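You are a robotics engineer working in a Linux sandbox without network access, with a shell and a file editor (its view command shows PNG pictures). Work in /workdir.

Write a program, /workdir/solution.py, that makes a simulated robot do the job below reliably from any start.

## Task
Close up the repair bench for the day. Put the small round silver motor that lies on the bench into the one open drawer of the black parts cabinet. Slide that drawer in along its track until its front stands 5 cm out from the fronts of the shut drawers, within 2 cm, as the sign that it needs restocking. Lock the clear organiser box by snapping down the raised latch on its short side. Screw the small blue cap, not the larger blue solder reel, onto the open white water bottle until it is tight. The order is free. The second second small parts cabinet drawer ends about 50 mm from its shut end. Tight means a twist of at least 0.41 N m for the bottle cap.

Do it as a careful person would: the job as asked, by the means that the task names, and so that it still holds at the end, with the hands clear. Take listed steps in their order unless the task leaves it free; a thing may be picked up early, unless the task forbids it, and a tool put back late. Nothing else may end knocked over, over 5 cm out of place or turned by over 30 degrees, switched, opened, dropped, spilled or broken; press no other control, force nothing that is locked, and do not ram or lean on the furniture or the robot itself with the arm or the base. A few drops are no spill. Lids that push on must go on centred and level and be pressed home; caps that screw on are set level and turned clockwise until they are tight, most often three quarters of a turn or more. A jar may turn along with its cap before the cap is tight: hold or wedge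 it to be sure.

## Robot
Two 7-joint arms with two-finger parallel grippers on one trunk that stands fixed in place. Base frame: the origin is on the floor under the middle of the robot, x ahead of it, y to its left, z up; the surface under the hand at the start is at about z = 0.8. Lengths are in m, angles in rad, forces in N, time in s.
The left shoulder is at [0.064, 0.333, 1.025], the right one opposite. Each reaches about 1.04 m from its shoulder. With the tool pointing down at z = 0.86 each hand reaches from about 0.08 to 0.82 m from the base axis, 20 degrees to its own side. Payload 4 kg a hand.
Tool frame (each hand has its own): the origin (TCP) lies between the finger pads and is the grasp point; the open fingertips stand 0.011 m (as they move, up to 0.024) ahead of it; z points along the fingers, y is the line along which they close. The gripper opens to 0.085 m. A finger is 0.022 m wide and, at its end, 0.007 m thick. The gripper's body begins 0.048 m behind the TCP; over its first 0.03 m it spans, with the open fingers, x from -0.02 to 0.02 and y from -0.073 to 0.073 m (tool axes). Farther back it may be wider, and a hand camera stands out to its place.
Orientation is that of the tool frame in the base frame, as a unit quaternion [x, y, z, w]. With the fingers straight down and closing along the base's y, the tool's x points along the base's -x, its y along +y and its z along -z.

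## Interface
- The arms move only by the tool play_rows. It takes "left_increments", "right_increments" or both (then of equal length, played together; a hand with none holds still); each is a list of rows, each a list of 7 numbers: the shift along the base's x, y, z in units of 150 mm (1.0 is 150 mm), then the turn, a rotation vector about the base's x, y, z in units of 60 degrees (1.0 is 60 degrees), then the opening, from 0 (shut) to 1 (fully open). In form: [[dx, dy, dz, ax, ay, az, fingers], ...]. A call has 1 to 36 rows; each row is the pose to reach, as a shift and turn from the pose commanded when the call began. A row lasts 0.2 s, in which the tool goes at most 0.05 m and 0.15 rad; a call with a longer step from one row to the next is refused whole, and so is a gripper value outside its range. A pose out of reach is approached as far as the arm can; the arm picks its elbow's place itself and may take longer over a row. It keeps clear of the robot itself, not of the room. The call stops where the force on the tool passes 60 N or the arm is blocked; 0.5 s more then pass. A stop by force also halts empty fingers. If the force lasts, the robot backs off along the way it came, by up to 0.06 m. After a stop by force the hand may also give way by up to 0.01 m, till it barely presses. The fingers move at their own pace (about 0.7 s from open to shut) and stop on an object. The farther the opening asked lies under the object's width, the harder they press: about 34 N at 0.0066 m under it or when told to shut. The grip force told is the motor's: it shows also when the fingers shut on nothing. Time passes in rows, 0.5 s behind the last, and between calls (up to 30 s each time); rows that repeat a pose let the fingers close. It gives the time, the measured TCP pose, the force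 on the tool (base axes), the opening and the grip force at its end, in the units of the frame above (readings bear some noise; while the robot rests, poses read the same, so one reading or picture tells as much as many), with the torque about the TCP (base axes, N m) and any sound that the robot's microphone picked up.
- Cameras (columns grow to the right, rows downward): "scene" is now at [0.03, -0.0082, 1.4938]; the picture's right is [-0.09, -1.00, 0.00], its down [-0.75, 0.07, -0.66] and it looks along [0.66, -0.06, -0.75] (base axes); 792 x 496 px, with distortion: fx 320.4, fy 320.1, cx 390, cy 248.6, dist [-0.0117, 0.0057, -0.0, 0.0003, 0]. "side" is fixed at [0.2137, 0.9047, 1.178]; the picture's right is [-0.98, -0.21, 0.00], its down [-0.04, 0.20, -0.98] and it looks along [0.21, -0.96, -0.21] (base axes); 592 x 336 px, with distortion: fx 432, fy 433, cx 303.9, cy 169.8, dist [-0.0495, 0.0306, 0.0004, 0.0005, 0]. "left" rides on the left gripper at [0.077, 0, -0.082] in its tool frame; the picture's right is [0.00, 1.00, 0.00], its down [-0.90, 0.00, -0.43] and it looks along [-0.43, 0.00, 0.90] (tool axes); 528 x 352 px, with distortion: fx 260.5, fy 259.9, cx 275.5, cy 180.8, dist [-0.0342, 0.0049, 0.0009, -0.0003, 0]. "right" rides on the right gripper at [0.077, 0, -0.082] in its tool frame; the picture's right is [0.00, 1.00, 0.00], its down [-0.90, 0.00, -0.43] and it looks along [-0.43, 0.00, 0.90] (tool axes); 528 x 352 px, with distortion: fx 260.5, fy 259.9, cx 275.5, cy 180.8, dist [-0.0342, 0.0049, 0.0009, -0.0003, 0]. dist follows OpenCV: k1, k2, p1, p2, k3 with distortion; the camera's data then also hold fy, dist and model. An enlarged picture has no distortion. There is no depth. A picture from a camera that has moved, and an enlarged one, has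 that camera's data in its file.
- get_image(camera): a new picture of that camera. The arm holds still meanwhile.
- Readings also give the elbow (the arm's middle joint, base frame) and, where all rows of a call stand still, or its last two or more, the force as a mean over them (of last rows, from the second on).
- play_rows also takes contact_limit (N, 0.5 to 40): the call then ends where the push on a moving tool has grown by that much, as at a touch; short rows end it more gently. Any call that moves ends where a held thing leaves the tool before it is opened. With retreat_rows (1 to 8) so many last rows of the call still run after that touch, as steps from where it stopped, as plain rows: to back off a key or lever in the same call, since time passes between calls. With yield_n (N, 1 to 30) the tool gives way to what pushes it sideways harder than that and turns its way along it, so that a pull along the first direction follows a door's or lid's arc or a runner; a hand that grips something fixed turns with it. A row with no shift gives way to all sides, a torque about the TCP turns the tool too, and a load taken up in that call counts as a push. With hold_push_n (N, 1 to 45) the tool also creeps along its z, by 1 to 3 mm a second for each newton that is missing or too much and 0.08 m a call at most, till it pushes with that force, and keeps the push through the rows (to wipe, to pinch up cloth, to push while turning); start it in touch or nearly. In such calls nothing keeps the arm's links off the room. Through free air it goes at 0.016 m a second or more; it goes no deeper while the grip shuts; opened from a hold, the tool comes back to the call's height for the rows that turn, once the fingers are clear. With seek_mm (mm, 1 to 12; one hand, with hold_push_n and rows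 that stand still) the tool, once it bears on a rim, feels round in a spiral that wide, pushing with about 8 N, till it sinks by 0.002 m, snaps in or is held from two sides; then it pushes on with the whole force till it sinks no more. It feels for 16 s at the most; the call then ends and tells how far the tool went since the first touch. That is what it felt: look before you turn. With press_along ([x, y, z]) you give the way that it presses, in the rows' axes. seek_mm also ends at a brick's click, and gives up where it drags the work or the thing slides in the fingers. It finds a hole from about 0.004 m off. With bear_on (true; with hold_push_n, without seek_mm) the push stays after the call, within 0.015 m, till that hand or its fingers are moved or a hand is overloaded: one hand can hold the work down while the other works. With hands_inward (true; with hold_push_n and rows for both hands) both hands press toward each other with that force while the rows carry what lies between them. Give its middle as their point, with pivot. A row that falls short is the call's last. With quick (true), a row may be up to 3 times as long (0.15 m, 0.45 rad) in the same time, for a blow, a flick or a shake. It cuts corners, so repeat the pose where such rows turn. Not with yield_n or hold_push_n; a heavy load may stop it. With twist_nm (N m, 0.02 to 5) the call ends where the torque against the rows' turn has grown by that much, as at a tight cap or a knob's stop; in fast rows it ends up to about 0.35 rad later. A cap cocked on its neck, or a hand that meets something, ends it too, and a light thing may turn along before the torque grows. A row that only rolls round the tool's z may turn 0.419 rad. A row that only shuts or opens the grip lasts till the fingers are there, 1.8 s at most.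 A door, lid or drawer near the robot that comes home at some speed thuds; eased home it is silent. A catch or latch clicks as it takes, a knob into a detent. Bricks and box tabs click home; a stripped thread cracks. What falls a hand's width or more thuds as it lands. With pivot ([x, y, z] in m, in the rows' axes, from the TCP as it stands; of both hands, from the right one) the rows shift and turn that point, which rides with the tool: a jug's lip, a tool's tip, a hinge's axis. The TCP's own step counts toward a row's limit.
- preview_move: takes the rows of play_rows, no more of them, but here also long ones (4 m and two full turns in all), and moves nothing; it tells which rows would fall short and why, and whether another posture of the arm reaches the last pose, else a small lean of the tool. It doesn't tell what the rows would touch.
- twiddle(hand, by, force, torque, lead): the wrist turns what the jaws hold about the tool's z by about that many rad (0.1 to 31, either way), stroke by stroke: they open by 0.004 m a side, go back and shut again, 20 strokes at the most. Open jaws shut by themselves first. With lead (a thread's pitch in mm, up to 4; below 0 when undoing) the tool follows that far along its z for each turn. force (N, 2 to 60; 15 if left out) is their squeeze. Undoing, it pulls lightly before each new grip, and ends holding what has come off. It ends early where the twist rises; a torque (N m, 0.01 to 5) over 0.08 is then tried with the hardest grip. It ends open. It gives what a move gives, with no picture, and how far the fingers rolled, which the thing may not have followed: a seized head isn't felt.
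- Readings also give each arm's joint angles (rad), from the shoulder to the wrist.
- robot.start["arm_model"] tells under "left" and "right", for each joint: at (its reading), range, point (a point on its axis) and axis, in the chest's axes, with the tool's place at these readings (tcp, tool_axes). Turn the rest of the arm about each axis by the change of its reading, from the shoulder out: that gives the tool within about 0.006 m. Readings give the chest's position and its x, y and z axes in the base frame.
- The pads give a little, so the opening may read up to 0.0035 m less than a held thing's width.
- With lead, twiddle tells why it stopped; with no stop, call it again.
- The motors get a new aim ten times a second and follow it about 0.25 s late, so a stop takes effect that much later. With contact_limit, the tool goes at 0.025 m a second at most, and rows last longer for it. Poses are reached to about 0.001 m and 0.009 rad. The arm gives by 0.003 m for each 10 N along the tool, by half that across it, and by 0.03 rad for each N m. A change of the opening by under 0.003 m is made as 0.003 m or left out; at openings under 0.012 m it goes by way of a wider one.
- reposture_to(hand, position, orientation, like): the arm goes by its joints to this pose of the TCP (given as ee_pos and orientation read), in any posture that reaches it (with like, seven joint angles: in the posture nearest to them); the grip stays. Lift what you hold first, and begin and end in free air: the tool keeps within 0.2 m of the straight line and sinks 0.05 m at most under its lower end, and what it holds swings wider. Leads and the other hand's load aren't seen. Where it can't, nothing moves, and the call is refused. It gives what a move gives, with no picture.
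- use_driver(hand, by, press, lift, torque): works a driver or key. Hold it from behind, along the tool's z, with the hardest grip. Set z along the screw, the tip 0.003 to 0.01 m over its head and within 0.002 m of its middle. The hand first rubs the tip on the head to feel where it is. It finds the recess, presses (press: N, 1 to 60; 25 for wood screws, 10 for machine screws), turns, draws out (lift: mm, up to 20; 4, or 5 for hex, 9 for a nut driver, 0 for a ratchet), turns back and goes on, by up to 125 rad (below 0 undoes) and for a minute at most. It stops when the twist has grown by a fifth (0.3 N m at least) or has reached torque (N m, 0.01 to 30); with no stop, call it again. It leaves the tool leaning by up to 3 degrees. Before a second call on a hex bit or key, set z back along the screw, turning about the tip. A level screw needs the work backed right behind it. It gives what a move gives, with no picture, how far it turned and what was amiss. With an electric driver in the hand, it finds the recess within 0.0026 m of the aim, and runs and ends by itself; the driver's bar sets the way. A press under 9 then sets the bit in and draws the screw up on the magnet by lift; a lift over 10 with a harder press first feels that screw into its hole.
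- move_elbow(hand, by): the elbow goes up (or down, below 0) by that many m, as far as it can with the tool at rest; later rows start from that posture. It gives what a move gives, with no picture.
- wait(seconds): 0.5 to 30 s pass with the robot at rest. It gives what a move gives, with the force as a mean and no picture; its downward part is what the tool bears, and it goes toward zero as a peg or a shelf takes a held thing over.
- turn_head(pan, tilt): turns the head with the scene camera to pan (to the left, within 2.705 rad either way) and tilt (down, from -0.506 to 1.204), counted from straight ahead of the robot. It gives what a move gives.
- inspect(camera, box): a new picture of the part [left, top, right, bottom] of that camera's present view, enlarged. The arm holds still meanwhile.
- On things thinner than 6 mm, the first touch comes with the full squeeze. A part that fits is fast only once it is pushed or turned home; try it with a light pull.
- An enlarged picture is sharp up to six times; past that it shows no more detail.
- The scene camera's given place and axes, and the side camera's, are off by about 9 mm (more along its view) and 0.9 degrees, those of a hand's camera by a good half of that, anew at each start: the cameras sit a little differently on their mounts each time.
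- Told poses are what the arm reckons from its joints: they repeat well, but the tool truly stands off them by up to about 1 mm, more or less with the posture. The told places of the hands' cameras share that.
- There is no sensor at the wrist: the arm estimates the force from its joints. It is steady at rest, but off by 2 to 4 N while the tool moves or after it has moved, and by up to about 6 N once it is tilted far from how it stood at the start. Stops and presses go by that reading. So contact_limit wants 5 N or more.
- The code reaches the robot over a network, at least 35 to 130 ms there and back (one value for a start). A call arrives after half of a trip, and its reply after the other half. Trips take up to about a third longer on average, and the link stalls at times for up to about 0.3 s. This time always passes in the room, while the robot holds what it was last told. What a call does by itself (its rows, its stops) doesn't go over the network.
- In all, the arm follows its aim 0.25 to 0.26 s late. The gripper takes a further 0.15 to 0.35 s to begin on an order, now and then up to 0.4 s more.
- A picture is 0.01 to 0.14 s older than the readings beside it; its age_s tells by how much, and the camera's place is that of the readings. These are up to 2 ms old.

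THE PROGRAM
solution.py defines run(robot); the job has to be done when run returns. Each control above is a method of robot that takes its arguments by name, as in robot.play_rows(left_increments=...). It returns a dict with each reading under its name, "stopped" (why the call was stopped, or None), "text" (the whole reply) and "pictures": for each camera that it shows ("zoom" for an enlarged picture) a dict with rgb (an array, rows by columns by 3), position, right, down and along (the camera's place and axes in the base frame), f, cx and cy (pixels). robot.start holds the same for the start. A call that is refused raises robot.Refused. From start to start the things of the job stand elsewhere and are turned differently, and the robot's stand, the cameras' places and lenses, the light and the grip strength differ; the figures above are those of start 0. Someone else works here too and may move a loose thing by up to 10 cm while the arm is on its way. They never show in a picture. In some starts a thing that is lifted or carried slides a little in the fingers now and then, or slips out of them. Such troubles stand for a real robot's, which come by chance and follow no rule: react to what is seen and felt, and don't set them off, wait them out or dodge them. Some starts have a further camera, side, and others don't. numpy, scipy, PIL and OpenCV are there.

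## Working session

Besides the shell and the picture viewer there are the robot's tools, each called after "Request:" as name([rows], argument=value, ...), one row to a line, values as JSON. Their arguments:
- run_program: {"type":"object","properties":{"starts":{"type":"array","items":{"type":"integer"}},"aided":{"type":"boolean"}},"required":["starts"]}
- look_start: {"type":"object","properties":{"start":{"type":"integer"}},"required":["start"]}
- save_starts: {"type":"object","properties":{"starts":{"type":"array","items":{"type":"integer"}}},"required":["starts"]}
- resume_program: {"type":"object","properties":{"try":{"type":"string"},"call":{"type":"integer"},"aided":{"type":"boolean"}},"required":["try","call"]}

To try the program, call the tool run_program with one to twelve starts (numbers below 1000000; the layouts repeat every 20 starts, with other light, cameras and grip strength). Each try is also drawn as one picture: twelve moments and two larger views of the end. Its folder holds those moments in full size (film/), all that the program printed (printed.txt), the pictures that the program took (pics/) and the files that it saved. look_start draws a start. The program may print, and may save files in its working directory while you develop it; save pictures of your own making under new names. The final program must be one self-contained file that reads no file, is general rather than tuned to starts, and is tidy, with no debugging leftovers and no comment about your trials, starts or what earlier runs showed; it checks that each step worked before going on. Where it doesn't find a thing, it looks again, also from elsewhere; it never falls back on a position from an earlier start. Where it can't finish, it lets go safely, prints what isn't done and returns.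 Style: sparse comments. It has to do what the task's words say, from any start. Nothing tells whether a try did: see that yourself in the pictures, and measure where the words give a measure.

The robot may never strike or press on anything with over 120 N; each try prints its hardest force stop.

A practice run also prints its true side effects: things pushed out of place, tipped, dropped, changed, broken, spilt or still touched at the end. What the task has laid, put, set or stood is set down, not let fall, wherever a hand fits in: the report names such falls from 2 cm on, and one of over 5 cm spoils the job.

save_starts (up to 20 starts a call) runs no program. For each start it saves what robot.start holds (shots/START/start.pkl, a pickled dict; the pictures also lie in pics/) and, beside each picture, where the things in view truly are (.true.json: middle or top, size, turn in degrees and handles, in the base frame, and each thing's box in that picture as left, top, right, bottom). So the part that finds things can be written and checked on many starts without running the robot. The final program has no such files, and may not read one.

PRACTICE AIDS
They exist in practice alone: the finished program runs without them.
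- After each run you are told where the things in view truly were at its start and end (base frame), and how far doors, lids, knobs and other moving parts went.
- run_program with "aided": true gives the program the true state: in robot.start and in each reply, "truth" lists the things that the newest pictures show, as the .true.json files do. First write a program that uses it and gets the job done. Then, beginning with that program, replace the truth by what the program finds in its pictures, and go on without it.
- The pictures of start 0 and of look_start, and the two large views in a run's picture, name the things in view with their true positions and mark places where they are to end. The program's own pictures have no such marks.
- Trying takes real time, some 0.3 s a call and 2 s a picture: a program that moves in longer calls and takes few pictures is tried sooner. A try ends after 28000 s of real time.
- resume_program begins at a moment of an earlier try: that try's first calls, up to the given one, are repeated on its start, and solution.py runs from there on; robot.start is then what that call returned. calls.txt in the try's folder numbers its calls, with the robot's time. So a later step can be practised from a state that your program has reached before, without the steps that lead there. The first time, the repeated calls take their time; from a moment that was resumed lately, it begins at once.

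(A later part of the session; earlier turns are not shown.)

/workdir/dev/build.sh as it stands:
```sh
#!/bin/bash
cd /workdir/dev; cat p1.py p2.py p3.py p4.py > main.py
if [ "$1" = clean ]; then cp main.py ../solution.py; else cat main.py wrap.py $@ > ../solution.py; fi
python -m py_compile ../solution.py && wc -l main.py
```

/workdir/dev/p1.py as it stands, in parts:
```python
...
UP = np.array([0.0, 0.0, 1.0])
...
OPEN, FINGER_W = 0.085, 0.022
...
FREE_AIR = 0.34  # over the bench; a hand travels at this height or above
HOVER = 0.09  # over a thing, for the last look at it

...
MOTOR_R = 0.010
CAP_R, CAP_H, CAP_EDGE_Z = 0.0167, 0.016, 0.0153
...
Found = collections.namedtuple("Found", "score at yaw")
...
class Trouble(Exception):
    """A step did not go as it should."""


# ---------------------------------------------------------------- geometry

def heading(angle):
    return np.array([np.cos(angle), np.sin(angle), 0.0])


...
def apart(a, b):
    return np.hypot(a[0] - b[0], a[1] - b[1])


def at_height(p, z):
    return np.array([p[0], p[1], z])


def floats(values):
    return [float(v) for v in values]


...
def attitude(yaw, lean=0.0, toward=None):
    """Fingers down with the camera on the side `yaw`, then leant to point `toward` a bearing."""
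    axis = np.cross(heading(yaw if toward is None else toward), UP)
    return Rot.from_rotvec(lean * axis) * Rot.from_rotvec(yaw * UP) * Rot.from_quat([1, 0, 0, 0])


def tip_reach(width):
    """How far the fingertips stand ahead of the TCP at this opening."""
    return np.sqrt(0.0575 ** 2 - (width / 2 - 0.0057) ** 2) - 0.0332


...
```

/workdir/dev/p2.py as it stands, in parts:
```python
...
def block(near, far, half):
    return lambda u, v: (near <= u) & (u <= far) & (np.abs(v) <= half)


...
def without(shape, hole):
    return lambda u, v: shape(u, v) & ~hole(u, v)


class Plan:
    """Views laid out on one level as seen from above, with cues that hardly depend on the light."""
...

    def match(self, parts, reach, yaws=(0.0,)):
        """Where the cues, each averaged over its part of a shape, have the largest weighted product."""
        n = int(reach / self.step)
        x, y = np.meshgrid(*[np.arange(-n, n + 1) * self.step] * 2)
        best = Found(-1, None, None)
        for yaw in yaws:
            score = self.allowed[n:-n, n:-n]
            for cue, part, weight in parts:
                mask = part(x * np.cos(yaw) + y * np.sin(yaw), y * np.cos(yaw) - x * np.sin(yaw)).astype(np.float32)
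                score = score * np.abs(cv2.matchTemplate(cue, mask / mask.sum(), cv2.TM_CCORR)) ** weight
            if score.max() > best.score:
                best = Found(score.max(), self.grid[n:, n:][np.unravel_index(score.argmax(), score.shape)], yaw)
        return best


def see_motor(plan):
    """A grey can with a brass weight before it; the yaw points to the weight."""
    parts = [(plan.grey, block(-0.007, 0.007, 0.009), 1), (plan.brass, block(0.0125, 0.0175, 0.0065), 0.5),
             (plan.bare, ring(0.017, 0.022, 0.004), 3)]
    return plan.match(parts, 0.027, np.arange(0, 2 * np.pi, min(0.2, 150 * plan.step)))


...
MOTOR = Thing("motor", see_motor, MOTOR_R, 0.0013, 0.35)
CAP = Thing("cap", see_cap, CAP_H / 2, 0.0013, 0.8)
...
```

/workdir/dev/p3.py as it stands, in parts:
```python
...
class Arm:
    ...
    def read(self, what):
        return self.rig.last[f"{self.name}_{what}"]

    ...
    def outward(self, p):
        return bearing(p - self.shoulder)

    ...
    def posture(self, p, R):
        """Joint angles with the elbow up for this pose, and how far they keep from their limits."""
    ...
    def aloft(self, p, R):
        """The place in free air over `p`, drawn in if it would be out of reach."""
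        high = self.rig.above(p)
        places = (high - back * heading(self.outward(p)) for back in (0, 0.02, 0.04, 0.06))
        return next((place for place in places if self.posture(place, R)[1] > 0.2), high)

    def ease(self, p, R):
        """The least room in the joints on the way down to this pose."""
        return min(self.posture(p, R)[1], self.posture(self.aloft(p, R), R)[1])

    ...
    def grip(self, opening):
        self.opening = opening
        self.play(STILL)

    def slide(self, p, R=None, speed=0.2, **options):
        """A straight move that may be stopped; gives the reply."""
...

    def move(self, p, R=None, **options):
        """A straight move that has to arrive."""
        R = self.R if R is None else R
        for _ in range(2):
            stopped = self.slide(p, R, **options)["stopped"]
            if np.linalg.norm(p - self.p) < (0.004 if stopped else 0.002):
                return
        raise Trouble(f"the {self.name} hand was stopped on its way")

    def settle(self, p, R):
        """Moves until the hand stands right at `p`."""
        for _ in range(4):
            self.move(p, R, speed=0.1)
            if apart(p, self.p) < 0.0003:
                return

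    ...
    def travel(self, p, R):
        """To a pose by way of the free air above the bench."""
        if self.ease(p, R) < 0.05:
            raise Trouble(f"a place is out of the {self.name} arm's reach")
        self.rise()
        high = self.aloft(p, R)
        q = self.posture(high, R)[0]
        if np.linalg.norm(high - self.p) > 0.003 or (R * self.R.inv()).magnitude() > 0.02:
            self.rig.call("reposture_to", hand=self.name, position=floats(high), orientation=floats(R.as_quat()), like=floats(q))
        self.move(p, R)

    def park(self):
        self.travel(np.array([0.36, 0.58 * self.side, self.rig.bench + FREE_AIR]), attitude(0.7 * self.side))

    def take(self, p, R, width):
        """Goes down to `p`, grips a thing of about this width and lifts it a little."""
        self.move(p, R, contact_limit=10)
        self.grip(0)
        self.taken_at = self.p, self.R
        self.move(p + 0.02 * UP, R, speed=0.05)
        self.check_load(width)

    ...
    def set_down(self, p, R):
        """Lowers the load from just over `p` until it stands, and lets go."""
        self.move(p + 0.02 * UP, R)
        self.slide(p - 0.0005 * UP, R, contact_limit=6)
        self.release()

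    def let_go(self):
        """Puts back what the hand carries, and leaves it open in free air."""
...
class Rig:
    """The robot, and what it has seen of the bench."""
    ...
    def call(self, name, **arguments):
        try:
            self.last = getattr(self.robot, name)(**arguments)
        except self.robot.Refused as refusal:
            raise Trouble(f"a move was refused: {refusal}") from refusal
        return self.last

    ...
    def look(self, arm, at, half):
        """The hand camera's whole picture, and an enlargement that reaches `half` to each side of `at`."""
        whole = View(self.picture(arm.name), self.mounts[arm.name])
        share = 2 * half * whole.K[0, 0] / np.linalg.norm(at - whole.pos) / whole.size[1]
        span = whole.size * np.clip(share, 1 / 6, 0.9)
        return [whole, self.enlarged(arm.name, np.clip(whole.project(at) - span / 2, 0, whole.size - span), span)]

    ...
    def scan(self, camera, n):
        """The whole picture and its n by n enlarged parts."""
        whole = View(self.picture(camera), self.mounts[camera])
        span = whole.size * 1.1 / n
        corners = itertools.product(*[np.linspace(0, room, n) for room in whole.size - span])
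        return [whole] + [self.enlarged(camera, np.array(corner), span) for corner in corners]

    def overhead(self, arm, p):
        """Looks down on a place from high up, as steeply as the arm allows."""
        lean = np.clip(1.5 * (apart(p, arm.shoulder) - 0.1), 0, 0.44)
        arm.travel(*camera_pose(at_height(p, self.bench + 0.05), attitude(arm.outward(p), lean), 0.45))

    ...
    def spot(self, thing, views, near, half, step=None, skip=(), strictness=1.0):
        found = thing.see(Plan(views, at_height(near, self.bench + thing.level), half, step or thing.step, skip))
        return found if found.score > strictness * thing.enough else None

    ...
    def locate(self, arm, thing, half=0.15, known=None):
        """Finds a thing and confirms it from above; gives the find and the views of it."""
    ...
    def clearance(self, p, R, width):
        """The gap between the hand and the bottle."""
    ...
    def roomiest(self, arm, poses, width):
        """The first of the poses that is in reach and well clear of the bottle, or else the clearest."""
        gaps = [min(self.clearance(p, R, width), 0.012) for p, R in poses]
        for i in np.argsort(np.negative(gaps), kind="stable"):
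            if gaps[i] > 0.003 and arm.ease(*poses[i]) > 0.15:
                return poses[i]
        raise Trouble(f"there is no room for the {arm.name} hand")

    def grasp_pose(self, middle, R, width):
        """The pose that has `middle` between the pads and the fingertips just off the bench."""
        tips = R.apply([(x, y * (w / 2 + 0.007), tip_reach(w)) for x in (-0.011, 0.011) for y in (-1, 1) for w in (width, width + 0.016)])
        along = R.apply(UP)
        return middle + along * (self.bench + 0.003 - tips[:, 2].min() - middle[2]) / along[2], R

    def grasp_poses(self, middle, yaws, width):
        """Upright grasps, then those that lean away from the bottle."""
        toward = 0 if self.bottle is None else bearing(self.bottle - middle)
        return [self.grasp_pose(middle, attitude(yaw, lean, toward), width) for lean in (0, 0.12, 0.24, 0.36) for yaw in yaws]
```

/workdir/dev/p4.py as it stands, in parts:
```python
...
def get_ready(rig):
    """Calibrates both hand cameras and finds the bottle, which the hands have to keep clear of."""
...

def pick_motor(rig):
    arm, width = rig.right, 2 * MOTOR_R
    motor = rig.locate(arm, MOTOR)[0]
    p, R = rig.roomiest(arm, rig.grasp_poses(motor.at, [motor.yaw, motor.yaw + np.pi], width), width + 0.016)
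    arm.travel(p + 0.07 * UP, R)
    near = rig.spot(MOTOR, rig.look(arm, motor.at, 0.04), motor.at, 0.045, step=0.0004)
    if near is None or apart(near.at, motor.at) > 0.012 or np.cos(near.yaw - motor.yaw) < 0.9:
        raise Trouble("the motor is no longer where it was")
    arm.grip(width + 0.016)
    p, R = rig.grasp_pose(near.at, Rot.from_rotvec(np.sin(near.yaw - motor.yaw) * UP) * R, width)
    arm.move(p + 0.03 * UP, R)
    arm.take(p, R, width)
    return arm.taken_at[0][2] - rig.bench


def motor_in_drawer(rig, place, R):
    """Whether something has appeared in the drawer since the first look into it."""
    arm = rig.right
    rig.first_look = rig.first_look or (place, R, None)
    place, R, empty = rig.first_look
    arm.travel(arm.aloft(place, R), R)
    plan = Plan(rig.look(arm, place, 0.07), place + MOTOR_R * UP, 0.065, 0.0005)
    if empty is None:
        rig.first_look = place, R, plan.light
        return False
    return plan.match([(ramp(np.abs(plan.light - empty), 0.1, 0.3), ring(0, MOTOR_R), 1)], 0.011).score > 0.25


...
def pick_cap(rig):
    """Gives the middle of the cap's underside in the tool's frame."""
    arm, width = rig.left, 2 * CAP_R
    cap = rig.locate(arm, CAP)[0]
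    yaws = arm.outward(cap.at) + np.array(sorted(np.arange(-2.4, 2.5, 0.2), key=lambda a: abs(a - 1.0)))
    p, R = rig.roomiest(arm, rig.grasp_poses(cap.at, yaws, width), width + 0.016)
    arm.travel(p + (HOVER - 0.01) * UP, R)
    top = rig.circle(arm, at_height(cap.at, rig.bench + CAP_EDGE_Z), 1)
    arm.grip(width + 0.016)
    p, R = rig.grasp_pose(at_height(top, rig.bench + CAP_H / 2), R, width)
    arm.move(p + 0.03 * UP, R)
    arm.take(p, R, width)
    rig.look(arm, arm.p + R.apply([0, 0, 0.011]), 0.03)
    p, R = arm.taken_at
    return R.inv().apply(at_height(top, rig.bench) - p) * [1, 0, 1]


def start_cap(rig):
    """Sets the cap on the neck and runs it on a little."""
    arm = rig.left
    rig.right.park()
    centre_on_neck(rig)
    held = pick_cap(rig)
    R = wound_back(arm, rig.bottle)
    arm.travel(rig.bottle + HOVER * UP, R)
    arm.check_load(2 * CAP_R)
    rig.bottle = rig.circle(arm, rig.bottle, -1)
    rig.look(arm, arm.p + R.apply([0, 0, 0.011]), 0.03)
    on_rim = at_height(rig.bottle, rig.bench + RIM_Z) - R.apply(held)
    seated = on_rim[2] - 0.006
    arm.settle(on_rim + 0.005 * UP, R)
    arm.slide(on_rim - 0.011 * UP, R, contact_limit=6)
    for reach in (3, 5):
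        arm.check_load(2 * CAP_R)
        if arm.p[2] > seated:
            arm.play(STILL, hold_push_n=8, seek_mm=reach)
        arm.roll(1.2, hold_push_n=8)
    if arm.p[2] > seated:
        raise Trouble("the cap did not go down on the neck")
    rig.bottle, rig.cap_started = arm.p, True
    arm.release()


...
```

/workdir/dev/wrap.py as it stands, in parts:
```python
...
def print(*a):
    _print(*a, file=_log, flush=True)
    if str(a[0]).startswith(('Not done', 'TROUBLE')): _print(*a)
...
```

```bash
cd /workdir/dev; python - <<'E'
p=open('p3.py').read()
a=p.index("    def move(self"); b=p.index("    def settle(")
p=p[:a]+'''    def move(self, p, R=None, **options):
        """A straight move that has to arrive."""
        R = self.R if R is None else R
        for _ in range(3):
            stopped = self.slide(p, R, **options)["stopped"]
            if np.linalg.norm(p - self.p) < (0.004 if stopped else 0.002) and (R * self.R.inv()).magnitude() < 0.05:
                return
            if stopped:
                break
        raise Trouble(f"the {self.name} hand was stopped on its way")

'''+p[b:]
a=p.index("        high = self.aloft(p, R)\n        q ="); b=p.index("    def park(")
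p=p[:a]+'''        high = self.aloft(p, R)
        if np.linalg.norm(high - self.p) > 0.003 or (R * self.R.inv()).magnitude() > 0.02:
            try:
                self.reposture(high, R)
            except Refusal:
                self.move(high)
                self.reposture(high, R)
        self.move(p, R)

    def reposture(self, p, R):
        pose = dict(position=floats(p), orientation=floats(R.as_quat()), like=floats(self.posture(p, R)[0]))
        if self.rig.call("reposture_to", hand=self.name, **pose)["stopped"]:
            raise Trouble(f"the {self.name} hand was stopped, or lost what it carried")

'''+p[b:]
p=p.replace('raise Trouble(f"a move was refused: {refusal}")','raise Refusal(f"a move was refused: {refusal}")')
a=p.index("    def grasp_pose(")
p=p[:a]+'''    def grasp_pose(self, middle, R, width):
        """The pose that has `middle` between the pads and the fingertips just off the bench."""
        edges = np.linspace(-FINGER_W / 2, FINGER_W / 2, 23)
        pad = R.apply([(x, 0, tip_reach(width) - back) for x in edges for back in np.arange(0, 0.035, 0.0005)])
        z = self.bench + 0.003 - pad[:, 2].min()
        touching = pad[np.abs(z + pad[:, 2] - middle[2]) < 0.002]
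        return at_height(middle - touching.mean(axis=0), z), R

    def best_grasp(self, arm, middle, yaws, width, views):
        """As upright a grasp as there is room for, with the fingers coming down on bare bench."""
        plan = Plan(views, middle, 0.04, 0.001)
        fingers = without(block(-0.013, 0.013, width / 2 + 0.017), block(-1, 1, width / 2 + 0.003))
        clutter = {yaw: max(0, 0.85 - plan.bare[plan.mask(fingers, yaw)].mean()) for yaw in yaws}
        choices = sorted(itertools.product(LEANS, yaws), key=lambda c: abs(c[0]) + 3 * clutter[c[1]])
        return self.roomiest(arm, [self.grasp_pose(middle, attitude(yaw, lean), width) for lean, yaw in choices], width + 0.016)

'''
open('p3.py','w').write(p)
p=open('p1.py').read()
p=p.replace('''    """A step did not go as it should."""
''','''    """A step did not go as it should."""


class Refusal(Trouble):
    """The robot would not make a move."""
''')
p=p.replace("HOVER = 0.09","LEANS = (0, 0.12, -0.12, 0.24, -0.24, 0.4, -0.4, 0.6, -0.6, 0.8)\nHOVER = 0.09")
open('p1.py','w').write(p)
p=open('p2.py').read()
a=p.index("    def match(")
b=p.index("def see_motor")
p=p[:a]+'''    def mask(self, shape, yaw, reach=None):
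        n = (len(self.grid) - 1) / 2 if reach is None else int(reach / self.step)
        x, y = np.meshgrid(*[np.arange(-n, n + 1) * self.step] * 2)
        return shape(x * np.cos(yaw) + y * np.sin(yaw), y * np.cos(yaw) - x * np.sin(yaw))

    def match(self, parts, reach, yaws=(0.0,)):
        """Where the cues, each averaged over its part of a shape, have the largest weighted product."""
        n = int(reach / self.step)
        best = Found(-1, None, None)
        for yaw in yaws:
            score = self.allowed[n:-n, n:-n]
            for cue, part, weight in parts:
                mask = self.mask(part, yaw, reach).astype(np.float32)
                score = score * np.abs(cv2.matchTemplate(cue, mask / mask.sum(), cv2.TM_CCORR)) ** weight
            if score.max() > best.score:
                best = Found(score.max(), self.grid[n:, n:][np.unravel_index(score.argmax(), score.shape)], yaw)
        return best


'''+p[b:]
open('p2.py','w').write(p)
p=open('p4.py').read()
a=p.index("def pick_motor"); b=p.index("def motor_in_drawer")
p=p[:a]+'''def pick_motor(rig):
    """Gives the height of the grasp over the bench."""
    arm, width = rig.right, 2 * MOTOR_R
    motor, views = rig.locate(arm, MOTOR)
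    p, R = rig.best_grasp(arm, motor.at, [motor.yaw, motor.yaw + np.pi], width, views)
    arm.travel(p + 0.07 * UP, R)
    near = rig.spot(MOTOR, rig.look(arm, motor.at, 0.04), motor.at, 0.045, step=0.0005)
    if near is None or apart(near.at, motor.at) > 0.012 or np.cos(near.yaw - motor.yaw) < 0.9:
        raise Trouble("the motor is no longer where it was")
    arm.take(*rig.grasp_pose(near.at, Rot.from_rotvec(np.sin(near.yaw - motor.yaw) * UP) * R, width), width)
    return arm.taken_at[0][2] - rig.bench


'''+p[b:]
p=p.replace('''    cap = rig.locate(arm, CAP)[0]
''','''    cap, views = rig.locate(arm, CAP)
''').replace("p, R = rig.roomiest(arm, rig.grasp_poses(cap.at, yaws, width), width + 0.016)","p, R = rig.best_grasp(arm, cap.at, yaws, width, views)")
p=p.replace('''    arm.grip(width + 0.016)
    p, R = rig.grasp_pose(at_height(top, rig.bench + CAP_H / 2), R, width)
    arm.move(p + 0.03 * UP, R)
    arm.take(p, R, width)
''','''    arm.take(*rig.grasp_pose(at_height(top, rig.bench + CAP_H / 2), R, width), width)
''')
p=p.replace('''def start_cap(rig):''','''def turning_poses(rig, middle, yaw):
    """Two poses with the same hold on the cap: lying flat, and on its side with the upper face toward `yaw`."""
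    flat = at_height(middle, rig.bench + CAP_H / 2)
    p, R = rig.grasp_pose(flat, attitude(yaw, 0.95), 2 * CAP_R)
    quarter = Rot.from_rotvec(np.pi / 2 * heading(yaw + np.pi / 2))
    return (p, R), (at_height(middle, rig.bench + CAP_R) + quarter.apply(p - flat), quarter * R)


def start_cap(rig):''')
open('p4.py','w').write(p)
p=open('p3.py').read()
p=p.replace('''        self.move(p, R, contact_limit=10)
        self.grip(0)
''','''        self.grip(width + 0.016)
        self.move(p + 0.03 * UP, R)
        self.move(p, R, contact_limit=10)
        self.grip(0)
''')
open('p3.py','w').write(p)
E
cat > x_flip.py <<'E'
import pickle
def run(robot):
    rig = Rig(robot); arm = rig.left; D = {}
    get_ready(rig); rig.right.park()
    def truth(name):
        r = robot.get_image(camera=arm.name)
        t = [t for t in r["truth"] if t["name"] == name][0]; print("TRUTH", t); return t
    def shots(tag, name, at, arm):
        arm.let_go(); rig.overhead(arm, at)
        t = [t for t in robot.get_image(camera=arm.name)["truth"] if t["name"] == name][0]; print("TRUTH", tag, t)
        at = np.array(t["centre"]); S = dict(truth=t, over=rig.look(arm, at, 0.15) + rig.look(arm, at, 0.04)[1:], near=[])
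        for a in (1.5, 0.3, -0.9):
            R = attitude(arm.outward(at) + a)
            if rig.clearance(at + 0.1 * UP, R, OPEN) > 0.01:
                arm.travel(at + 0.1 * UP, R); S["near"].append(rig.look(arm, at, 0.035)[1])
        arm.park(); rig.call("turn_head", pan=0.0, tilt=0.85); S["head"] = rig.scan("scene", 3)
        D[tag] = {k: [vars(x) for x in v] if k != "truth" else v for k, v in S.items()}; D["bench"] = rig.bench
        pickle.dump(D, open("data.pkl", "wb")); return at
    def turn(a, b, width):
        arm.travel(a[0] + 0.05 * UP, a[1]); arm.take(*a, width); arm.move(b[0] + 0.025 * UP, b[1]); arm.set_down(*b)
    cap = rig.locate(arm, CAP)[0].at
    cap = shots("up", "bottle cap", cap, arm)
    def quality(yaw):
        P = turning_poses(rig, cap, yaw) + turning_poses(rig, cap, yaw + np.pi)
        return min(min(arm.ease(*q), 0.5, 20 * rig.clearance(*q, 0.05)) for q in P)
    Q = {y: quality(y) for y in np.arange(0, np.pi, 0.2)}; yaw = max(Q, key=Q.get); print({round(k, 1): round(v, 2) for k, v in Q.items()})
    flat, side = turning_poses(rig, cap, yaw); turn(flat, side, 2 * CAP_R)
    cap = shots("side", "bottle cap", cap, arm); D["yaw"] = yaw
    flat, side = turning_poses(rig, cap, yaw + np.pi); turn(side, flat, 2 * CAP_R)
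    cap = shots("down", "bottle cap", cap, arm)
    arm = rig.right
    m = rig.locate(arm, MOTOR)[0]
    p, R = rig.grasp_pose(m.at, attitude(m.yaw + np.pi, 0.9), 0.02)
    quarter = Rot.from_rotvec(np.pi / 2 * heading(m.yaw + np.pi + np.pi / 2))
    turn((p, R), (m.at + 0.002 * UP + quarter.apply(p - m.at), quarter * R), 0.02)
    shots("motor", "rumble motor", m.at, arm)
E
./build.sh x_flip.py
```

```text
991 main.py
```

Request:
run_program(starts=[62,66,55], aided=true)

```text
start 62: the program crashed; ended at 313 s after 206 calls; force stops 0; side effects: none; picture: runs/021_start62/film.png
truly, at the start (base frame, m): rumble motor middle [0.465, -0.201, 0.81], turned 159.0 degrees; second second small parts cabinet drawer inside top [0.837, -0.232, 0.958], turned -90.0 degrees; second second small parts cabinet drawer middle [0.835, -0.232, 0.975], slid to 0.1248 (shut 0.0, open 0.125); organiser latch middle [0.647, 0.365, 0.845], turned to 80.0 degrees (shut 0.0, open 80.0); water bottle middle [0.413, 0.336, 0.914], turned 168.0 degrees; bottle cap middle [0.37, 0.01, 0.808], turned -90.0 degrees
truly, at the end (base frame, m): rumble motor middle [0.469, -0.203, 0.814], turned 73.0 degrees; second second small parts cabinet drawer inside top [0.837, -0.232, 0.958], turned -90.0 degrees; second second small parts cabinet drawer middle [0.835, -0.232, 0.975], slid to 0.1248 (shut 0.0, open 0.125); water bottle middle [0.413, 0.336, 0.914], turned 168.0 degrees; spray bottle trigger middle [0.665, -0.388, 1.025], turned to -0.0 degrees (shut 0.0, open 20.0); tested stamp middle [0.55, -0.335, 0.838], turned 0.0 degrees; rear cover middle [0.58, -0.18, 0.808], turned -101.0 degrees; cleaning brush middle [0.61, -0.27, 0.808], turned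 0.0 degrees; circuit board middle [0.58, -0.04, 0.809], turned -90.0 degrees; spray bottle middle [0.665, -0.425, 0.935], turned -90.0 degrees; rear cover middle [0.69, -0.18, 0.808], turned -90.0 degrees; repair ticket middle [0.55, -0.43, 0.8], turned -90.0 degrees; solder reel middle [0.7, -0.08, 0.812], turned -90.0 degrees; bottle cap middle [0.369, 0.009, 0.808], turned -2.0 degrees; flex film bag middle [0.609, 0.532, 0.841], its own corners [[0.584, 0.569, 0.842], [0.588, 0.492, 0.837], [0.627, 0.502, 0.842], [0.636, 0.566, 0.841]], 100% lying open; compartment divider middle [0.59, 0.557, 0.821], turned -90.0 degrees
truly, parts that move: second second small parts cabinet drawer slides from 0 (shut) to 125 (open) mm: 124.8 at the start, 124.8 to 124.8 on the way, 124.8 at the end; organiser latch turns from 0 (shut) to 80 (open) degrees: 80 at the start, 80 to 80 on the way, 80 at the end; spray bottle trigger turns from 0 (shut) to 20 (open) degrees: -0 at the start, -0 to -0 on the way, -0 at the end; organiser lid turns from 0 (shut) to 185 (open) degrees: -0 at the start, -0 to -0 on the way, -0 at the end
Traceback (most recent call last):
  File "solution.py", line 1086, in run
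    shots("motor", "rumble motor", m.at, arm)
    ~~~~~^^^^^^^^^^^^^^^^^^^^^^^^^^^^^^^^^^^^
  File "solution.py", line 1059, in shots
    arm.let_go(); rig.overhead(arm, at)
    ~~~~~~~~~~^^
  File "solution.py", line 553, in let_go
    self.rise()
    ~~~~~~~~~^^
  File "solution.py", line 495, in rise
    self.move(self.aloft(self.p, self.R))
    ~~~~~~~~~^^^^^^^^^^^^^^^^^^^^^^^^^^^^
  File "solution.py", line 475, in move
    raise Trouble(f"the {self.name} hand was stopped on its way")
<run_path>.Trouble: the right hand was stopped on its way

start 66: the program crashed; ended at 307 s after 199 calls; force stops 0; side effects: none; picture: runs/021_start66/film.png
truly, at the start (base frame, m): rumble motor middle [0.473, -0.034, 0.81], turned -178.0 degrees; second second small parts cabinet drawer inside top [0.787, -0.282, 0.958], turned -90.0 degrees; second second small parts cabinet drawer middle [0.785, -0.282, 0.975], slid to 0.1248 (shut 0.0, open 0.125); organiser latch middle [0.597, 0.315, 0.845], turned to 80.0 degrees (shut 0.0, open 80.0); water bottle middle [0.276, 0.333, 0.914], turned 129.0 degrees; bottle cap middle [0.32, -0.04, 0.808], turned -90.0 degrees; circuit board middle [0.53, -0.09, 0.809], turned -90.0 degrees; spray bottle trigger middle [0.615, -0.438, 1.025], turned to -0.0 degrees (shut 0.0, open 20.0); rear cover middle [0.53, -0.23, 0.808], turned -101.0 degrees
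truly, at the end (base frame, m): rumble motor middle [0.476, -0.035, 0.81], turned -163.0 degrees; second second small parts cabinet drawer inside top [0.787, -0.282, 0.958], turned -90.0 degrees; second second small parts cabinet drawer middle [0.785, -0.282, 0.975], slid to 0.1248 (shut 0.0, open 0.125); organiser latch middle [0.597, 0.315, 0.845], turned to 80.0 degrees (shut 0.0, open 80.0); water bottle middle [0.276, 0.333, 0.914], turned 129.0 degrees; circuit board middle [0.53, -0.09, 0.809], turned -90.0 degrees; circuit board middle [0.53, 0.04, 0.809], turned -82.0 degrees; bottle cap middle [0.324, -0.041, 0.808], turned -37.0 degrees; solder reel middle [0.65, -0.13, 0.812], turned -90.0 degrees; rear cover middle [0.53, -0.23, 0.808], turned -101.0 degrees; iron cord middle [0.669, 0.026, 0.806]; brass wool middle [0.685, 0.066, 0.815], turned -70.0 degrees; tip cleaner holder middle [0.685, 0.066, 0.811], turned -70.0 degrees; rear cover middle [0.64, -0.23, 0.808], turned -90.0 degrees; flux tin lid middle [0.742, -0.078, 0.816], turned -65.0 degrees; flux tin middle [0.742, -0.078, 0.808], turned -65.0 degrees
truly, parts that move: second second small parts cabinet drawer slides from 0 (shut) to 125 (open) mm: 124.8 at the start, 124.8 to 124.8 on the way, 124.8 at the end; organiser latch turns from 0 (shut) to 80 (open) degrees: 80 at the start, 80 to 80 on the way, 80 at the end; spray bottle trigger turns from 0 (shut) to 20 (open) degrees: -0 at the start, -0 to -0 on the way, -0 at the end; organiser lid turns from 0 (shut) to 185 (open) degrees: -0 at the start, -0 to -0 on the way, -0 at the end; top second small parts cabinet drawer slides from 0 (shut) to 125 (open) mm: 0 at the start, 0 to 0 on the way, 0 at the end
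Traceback (most recent call last):
  File "solution.py", line 1085, in run
    turn((p, R), (m.at + 0.002 * UP + quarter.apply(p - m.at), quarter * R), 0.02)
    ~~~~^^^^^^^^^^^^^^^^^^^^^^^^^^^^^^^^^^^^^^^^^^^^^^^^^^^^^^^^^^^^^^^^^^^^^^^^^^
  File "solution.py", line 1070, in turn
    arm.travel(a[0] + 0.05 * UP, a[1]); arm.take(*a, width); arm.move(b[0] + 0.025 * UP, b[1]); arm.set_down(*b)
                                        ~~~~~~~~^^^^^^^^^^^
  File "solution.py", line 527, in take
    self.check_load(width)
    ~~~~~~~~~~~~~~~^^^^^^^
  File "solution.py", line 531, in check_load
    raise Trouble(f"the {self.name} hand does not hold what it should")
<run_path>.Trouble: the right hand does not hold what it should

start 55: the program crashed; ended at 286 s after 192 calls; force stops 0; side effects: none; picture: runs/021_start55/film.png
truly, at the start (base frame, m): rumble motor middle [0.382, -0.306, 0.81], turned -31.0 degrees; second second small parts cabinet drawer inside top [0.837, -0.282, 0.958], turned -90.0 degrees; second second small parts cabinet drawer middle [0.835, -0.282, 0.975], slid to 0.1248 (shut 0.0, open 0.125); organiser latch middle [0.647, 0.315, 0.845], turned to 80.0 degrees (shut 0.0, open 80.0); water bottle middle [0.389, 0.325, 0.914], turned 97.0 degrees; bottle cap middle [0.37, -0.04, 0.808], turned -90.0 degrees
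truly, at the end (base frame, m): rumble motor middle [0.382, -0.306, 0.81], turned -31.0 degrees; second second small parts cabinet drawer inside top [0.837, -0.282, 0.958], turned -90.0 degrees; second second small parts cabinet drawer middle [0.835, -0.282, 0.975], slid to 0.1248 (shut 0.0, open 0.125); organiser latch middle [0.647, 0.315, 0.845], turned to 80.0 degrees (shut 0.0, open 80.0); water bottle middle [0.389, 0.325, 0.914], turned 97.0 degrees; spray bottle trigger middle [0.665, -0.438, 1.025], turned to -0.0 degrees (shut 0.0, open 20.0); compartment divider middle [0.59, 0.507, 0.821], turned -90.0 degrees; direction pad middle [0.577, 0.552, 0.806], turned -90.0 degrees; flex film bag middle [0.609, 0.482, 0.841], its own corners [[0.584, 0.519, 0.842], [0.588, 0.442, 0.837], [0.627, 0.452, 0.842], [0.636, 0.516, 0.841]], 100% lying open; tested stamp middle [0.55, -0.385, 0.838], turned 0.0 degrees; flex film bag middle [0.616, 0.473, 0.84], its own corners [[0.581, 0.524, 0.841], [0.584, 0.427, 0.835], [0.648, 0.424, 0.841], [0.652, 0.517, 0.837]], 100% lying open; direction pad middle [0.594, 0.526, 0.806], turned -65.0 degrees; organiser lid middle [0.637, 0.447, 0.849], turned to -0.0 degrees (shut 0.0, open 185.0); compartment divider middle [0.59, 0.391, 0.821], turned -90.0 degrees; rear cover middle [0.58, -0.23, 0.808], turned -101.0 degrees; cleaning brush middle [0.61, -0.32, 0.808], turned 0.0 degrees
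truly, parts that move: second second small parts cabinet drawer slides from 0 (shut) to 125 (open) mm: 124.8 at the start, 124.8 to 124.8 on the way, 124.8 at the end; organiser latch turns from 0 (shut) to 80 (open) degrees: 80 at the start, 80 to 80 on the way, 80 at the end; spray bottle trigger turns from 0 (shut) to 20 (open) degrees: -0 at the start, -0 to -0 on the way, -0 at the end; organiser lid turns from 0 (shut) to 185 (open) degrees: -0 at the start, -0 to -0 on the way, -0 at the end
Traceback (most recent call last):
  File "solution.py", line 1085, in run
    turn((p, R), (m.at + 0.002 * UP + quarter.apply(p - m.at), quarter * R), 0.02)
    ~~~~^^^^^^^^^^^^^^^^^^^^^^^^^^^^^^^^^^^^^^^^^^^^^^^^^^^^^^^^^^^^^^^^^^^^^^^^^^
  File "solution.py", line 1070, in turn
    arm.travel(a[0] + 0.05 * UP, a[1]); arm.take(*a, width); arm.move(b[0] + 0.025 * UP, b[1]); arm.set_down(*b)
    ~~~~~~~~~~^^^^^^^^^^^^^^^^^^^^^^^^
  File "solution.py", line 500, in travel
    raise Trouble(f"a place is out of the {self.name} arm's reach")
<run_path>.Trouble: a place is out of the right arm's reach
```

```bash
cd /workdir/dev; ls; wc -l p1.py p2.py p3.py p4.py wrap.py; cat build.sh; cat p1.py
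```

```text
build.sh
cal.pkl
data.py
dv.py
main.py
mont.py
old
p1.py
p2.py
p3.py
p4.py
reach.py
t_cab.py
t_cab2.py
t_cab3.py
t_dr.py
t_fit.py
t_fit2.py
t_neck.py
t_neck2.py
wrap.py
x_flip.py
x_look.py
x_seek.py
  179 p1.py
  195 p2.py
  316 p3.py
  301 p4.py
   59 wrap.py
 1050 total
#!/bin/bash
cd /workdir/dev; cat p1.py p2.py p3.py p4.py > main.py
if [ "$1" = clean ]; then cp main.py ../solution.py; else cat main.py wrap.py $@ > ../solution.py; fi
python -m py_compile ../solution.py && wc -l main.py
"""Closes up the repair bench: locks the box, stores the motor, sets the drawer and caps the bottle."""
import collections
import itertools

import cv2
import numpy as np
from scipy.ndimage import gaussian_filter1d
from scipy.optimize import least_squares
from scipy.spatial.transform import Rotation as Rot

UP = np.array([0.0, 0.0, 1.0])
STILL = [(np.zeros(3), np.zeros(3))] * 3
OPEN, FINGER_W = 0.085, 0.022
CAMERA_AT, CAMERA_ALONG = np.array([0.077, 0, -0.082]), np.array([-0.43, 0, 0.903])
FREE_AIR = 0.34  # over the bench; a hand travels at this height or above
LEANS = (0, 0.12, -0.12, 0.24, -0.24, 0.4, -0.4, 0.6, -0.6, 0.8)
HOVER = 0.09  # over a thing, for the last look at it

# Sizes of the things; heights count from the bench.
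MOTOR_R = 0.010
CAP_R, CAP_H, CAP_EDGE_Z = 0.0167, 0.016, 0.0153
BOTTLE_R, SHOULDER_Z, RING_R, RING_Z, RIM_Z, CAPPED_Z = 0.043, 0.168, 0.017, 0.2115, 0.228, 0.232
LID_L, LID_W, LID_Z = 0.118, 0.076, 0.046  # half length and half width
LABEL_W, FLOOR_UNDER_LABEL = 0.064, 0.046

DRAWER_OUT = 0.05
TWIST, TIGHT = 0.62, 0.5  # N m aimed at and accepted, with a margin over the 0.41 that is asked

Found = collections.namedtuple("Found", "score at yaw")
Drawer = collections.namedtuple("Drawer", "label inward out")
Thing = collections.namedtuple("Thing", "name see level step enough")


class Trouble(Exception):
    """A step did not go as it should."""


class Refusal(Trouble):
    """The robot would not make a move."""


# ---------------------------------------------------------------- geometry

def heading(angle):
    return np.array([np.cos(angle), np.sin(angle), 0.0])


def bearing(v):
    return np.arctan2(v[1], v[0])


def apart(a, b):
    return np.hypot(a[0] - b[0], a[1] - b[1])


def at_height(p, z):
    return np.array([p[0], p[1], z])


def floats(values):
    return [float(v) for v in values]


def groups(items, near):
    result = []
    for item in items:
        group = next((g for g in result if near(g[0], item)), None)
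        if group is None:
            result.append([item])
        else:
            group.append(item)
    return result


def attitude(yaw, lean=0.0, toward=None):
    """Fingers down with the camera on the side `yaw`, then leant to point `toward` a bearing."""
    axis = np.cross(heading(yaw if toward is None else toward), UP)
    return Rot.from_rotvec(lean * axis) * Rot.from_rotvec(yaw * UP) * Rot.from_quat([1, 0, 0, 0])


def tip_reach(width):
    """How far the fingertips stand ahead of the TCP at this opening."""
    return np.sqrt(0.0575 ** 2 - (width / 2 - 0.0057) ** 2) - 0.0332


def hand_balls(p, R, width):
    """The hand and wrist as balls: their middles and radii."""
    tip, half = tip_reach(width), width / 2
    balls = [(0.08, 0, -0.094, 0.024), (-0.036, 0, -0.098, 0.024), (0, 0, -0.09, 0.039), (0, 0, -0.125, 0.041)]
    balls += [(0, 0, -z, 0.046) for z in (0.16, 0.2, 0.24)] + [(0, 0, -z, 0.06) for z in (0.27, 0.31)]
    for s in (-1, 1):
        balls += [(0, s * (half + 0.004), tip - 0.012, 0.012), (0, s * (half + 0.018), tip - 0.048, 0.018),
                  (0, s * 0.054, -0.064, 0.019), (0.062, s * 0.028, -0.147, 0.024)]
    balls = np.array(balls)
    return p + R.apply(balls[:, :3]), balls[:, 3]


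def camera_pose(target, R, distance):
    """The tool's pose that has `target` in the middle of its camera's picture."""
    return target - R.apply(CAMERA_ALONG * distance + CAMERA_AT), R


# ---------------------------------------------------------------- cameras

class View:
    """A picture with its camera's data, corrected by the error of the camera's mount."""

    def __init__(self, data, mount):
        self.rgb = np.ascontiguousarray(data["rgb"])
        self.size = np.array(self.rgb.shape[1::-1])
        self.K = np.array([[data["f"], 0, data["cx"]], [0, data.get("fy", data["f"]), data["cy"]], [0, 0, 1]])
        self.dist = np.array(data.get("dist", np.zeros(5)), float)
        axes = Rot.from_matrix(np.array([data["right"], data["down"], data["along"]]).T)
        self.pos = data["position"] + axes.apply(mount[:3])
        self.R = (axes * Rot.from_rotvec(mount[3:])).as_matrix()

    def project(self, points):
        d = (points - self.pos) @ self.R
        xy = d[..., :2] / np.maximum(d[..., 2:], 1e-3)
        r2 = np.minimum((xy ** 2).sum(-1, keepdims=True), 3)
        k1, k2, p1, p2 = self.dist[:4]
        xy = xy * (1 + k1 * r2 + k2 * r2 ** 2 + 2 * (xy @ [p2, p1])[..., None]) + r2 * [p2, p1]
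        return xy * np.diag(self.K)[:2] + self.K[:2, 2]

    def rays(self, pixels):
        xy = cv2.undistortPoints(np.asarray(pixels, float).reshape(-1, 1, 2), self.K, self.dist)[:, 0]
        d = np.c_[xy, np.ones(len(xy))] @ self.R.T
        return d / np.linalg.norm(d, axis=1, keepdims=True)

    def on_level(self, pixels, z):
        d = self.rays(pixels)
        return self.pos + d * (z - self.pos[2]) / d[:, 2:]


def meet(pa, da, pb, db):
    """Where pairs of rays come nearest, and by what angle they miss each other."""
    n = np.cross(da, db)
    nn = np.maximum((n * n).sum(-1), 1e-9)
    s = (np.cross(pb - pa, db) * n).sum(-1) / nn
    t = (np.cross(pb - pa, da) * n).sum(-1) / nn
    miss = (n @ (pb - pa)) / np.sqrt(nn) / np.hypot(s, t)
    return (pa + da * s[..., None] + pb + db * t[..., None]) / 2, np.where((s > 0.05) & (t > 0.05), miss, 1.0)


def calibrate(pictures):
    """The mount's error and the bench's height, from pictures that one hand took in several poses."""
    sift = cv2.SIFT_create(2500, contrastThreshold=0.008)
    found = [sift.detectAndCompute(cv2.cvtColor(p["rgb"], cv2.COLOR_RGB2GRAY), None) for p in pictures]
    pixels = [cv2.KeyPoint_convert(keys) - 0.25 for keys, _ in found]  # SIFT's doubling shifts them
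    pairs = []
    for i, j in itertools.combinations(range(len(pictures)), 2):
        matches = cv2.BFMatcher().knnMatch(found[i][1], found[j][1], k=2)
        good = np.array([(a.queryIdx, a.trainIdx) for a, b in matches if a.distance < 0.75 * b.distance])
        if len(good) >= 8:
            pairs.append((i, j, pixels[i][good[:, 0]], pixels[j][good[:, 1]]))
    if len(pairs) < 3:
        raise Trouble("a hand's camera saw too little to be calibrated")

    def cross(mount):
        v = [View(p, mount) for p in pictures]
        met = [meet(v[i].pos, v[i].rays(a), v[j].pos, v[j].rays(b)) for i, j, a, b in pairs]
        return np.hstack([m[0][:, 2] for m in met]), np.hstack([m[1] for m in met])

    def gaps(x):
        v = [View(p, x[:6]) for p in pictures]
        return np.vstack([v[i].on_level(a, x[6]) - v[j].on_level(b, x[6]) for i, j, a, b in pairs])[:, :2]

    mount = np.zeros(6)
    for scale in (0.008, 0.002):
        mount = least_squares(lambda m: np.r_[cross(m)[1] / scale, m / 0.02], mount, loss="cauchy", x_scale=0.005).x
    heights, miss = cross(mount)
    heights = heights[np.abs(miss) < 0.003]
    x = np.r_[mount, max(heights, key=lambda z: np.sum(np.abs(heights - z) < 0.0015))]
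    for limit in (0.003, 0.0015):
        flat = np.linalg.norm(gaps(x), axis=1) < limit
        x = least_squares(lambda x: gaps(x)[flat].ravel() / 0.0003, x, loss="cauchy", x_scale=0.005).x
    return x[:6], x[6]
```

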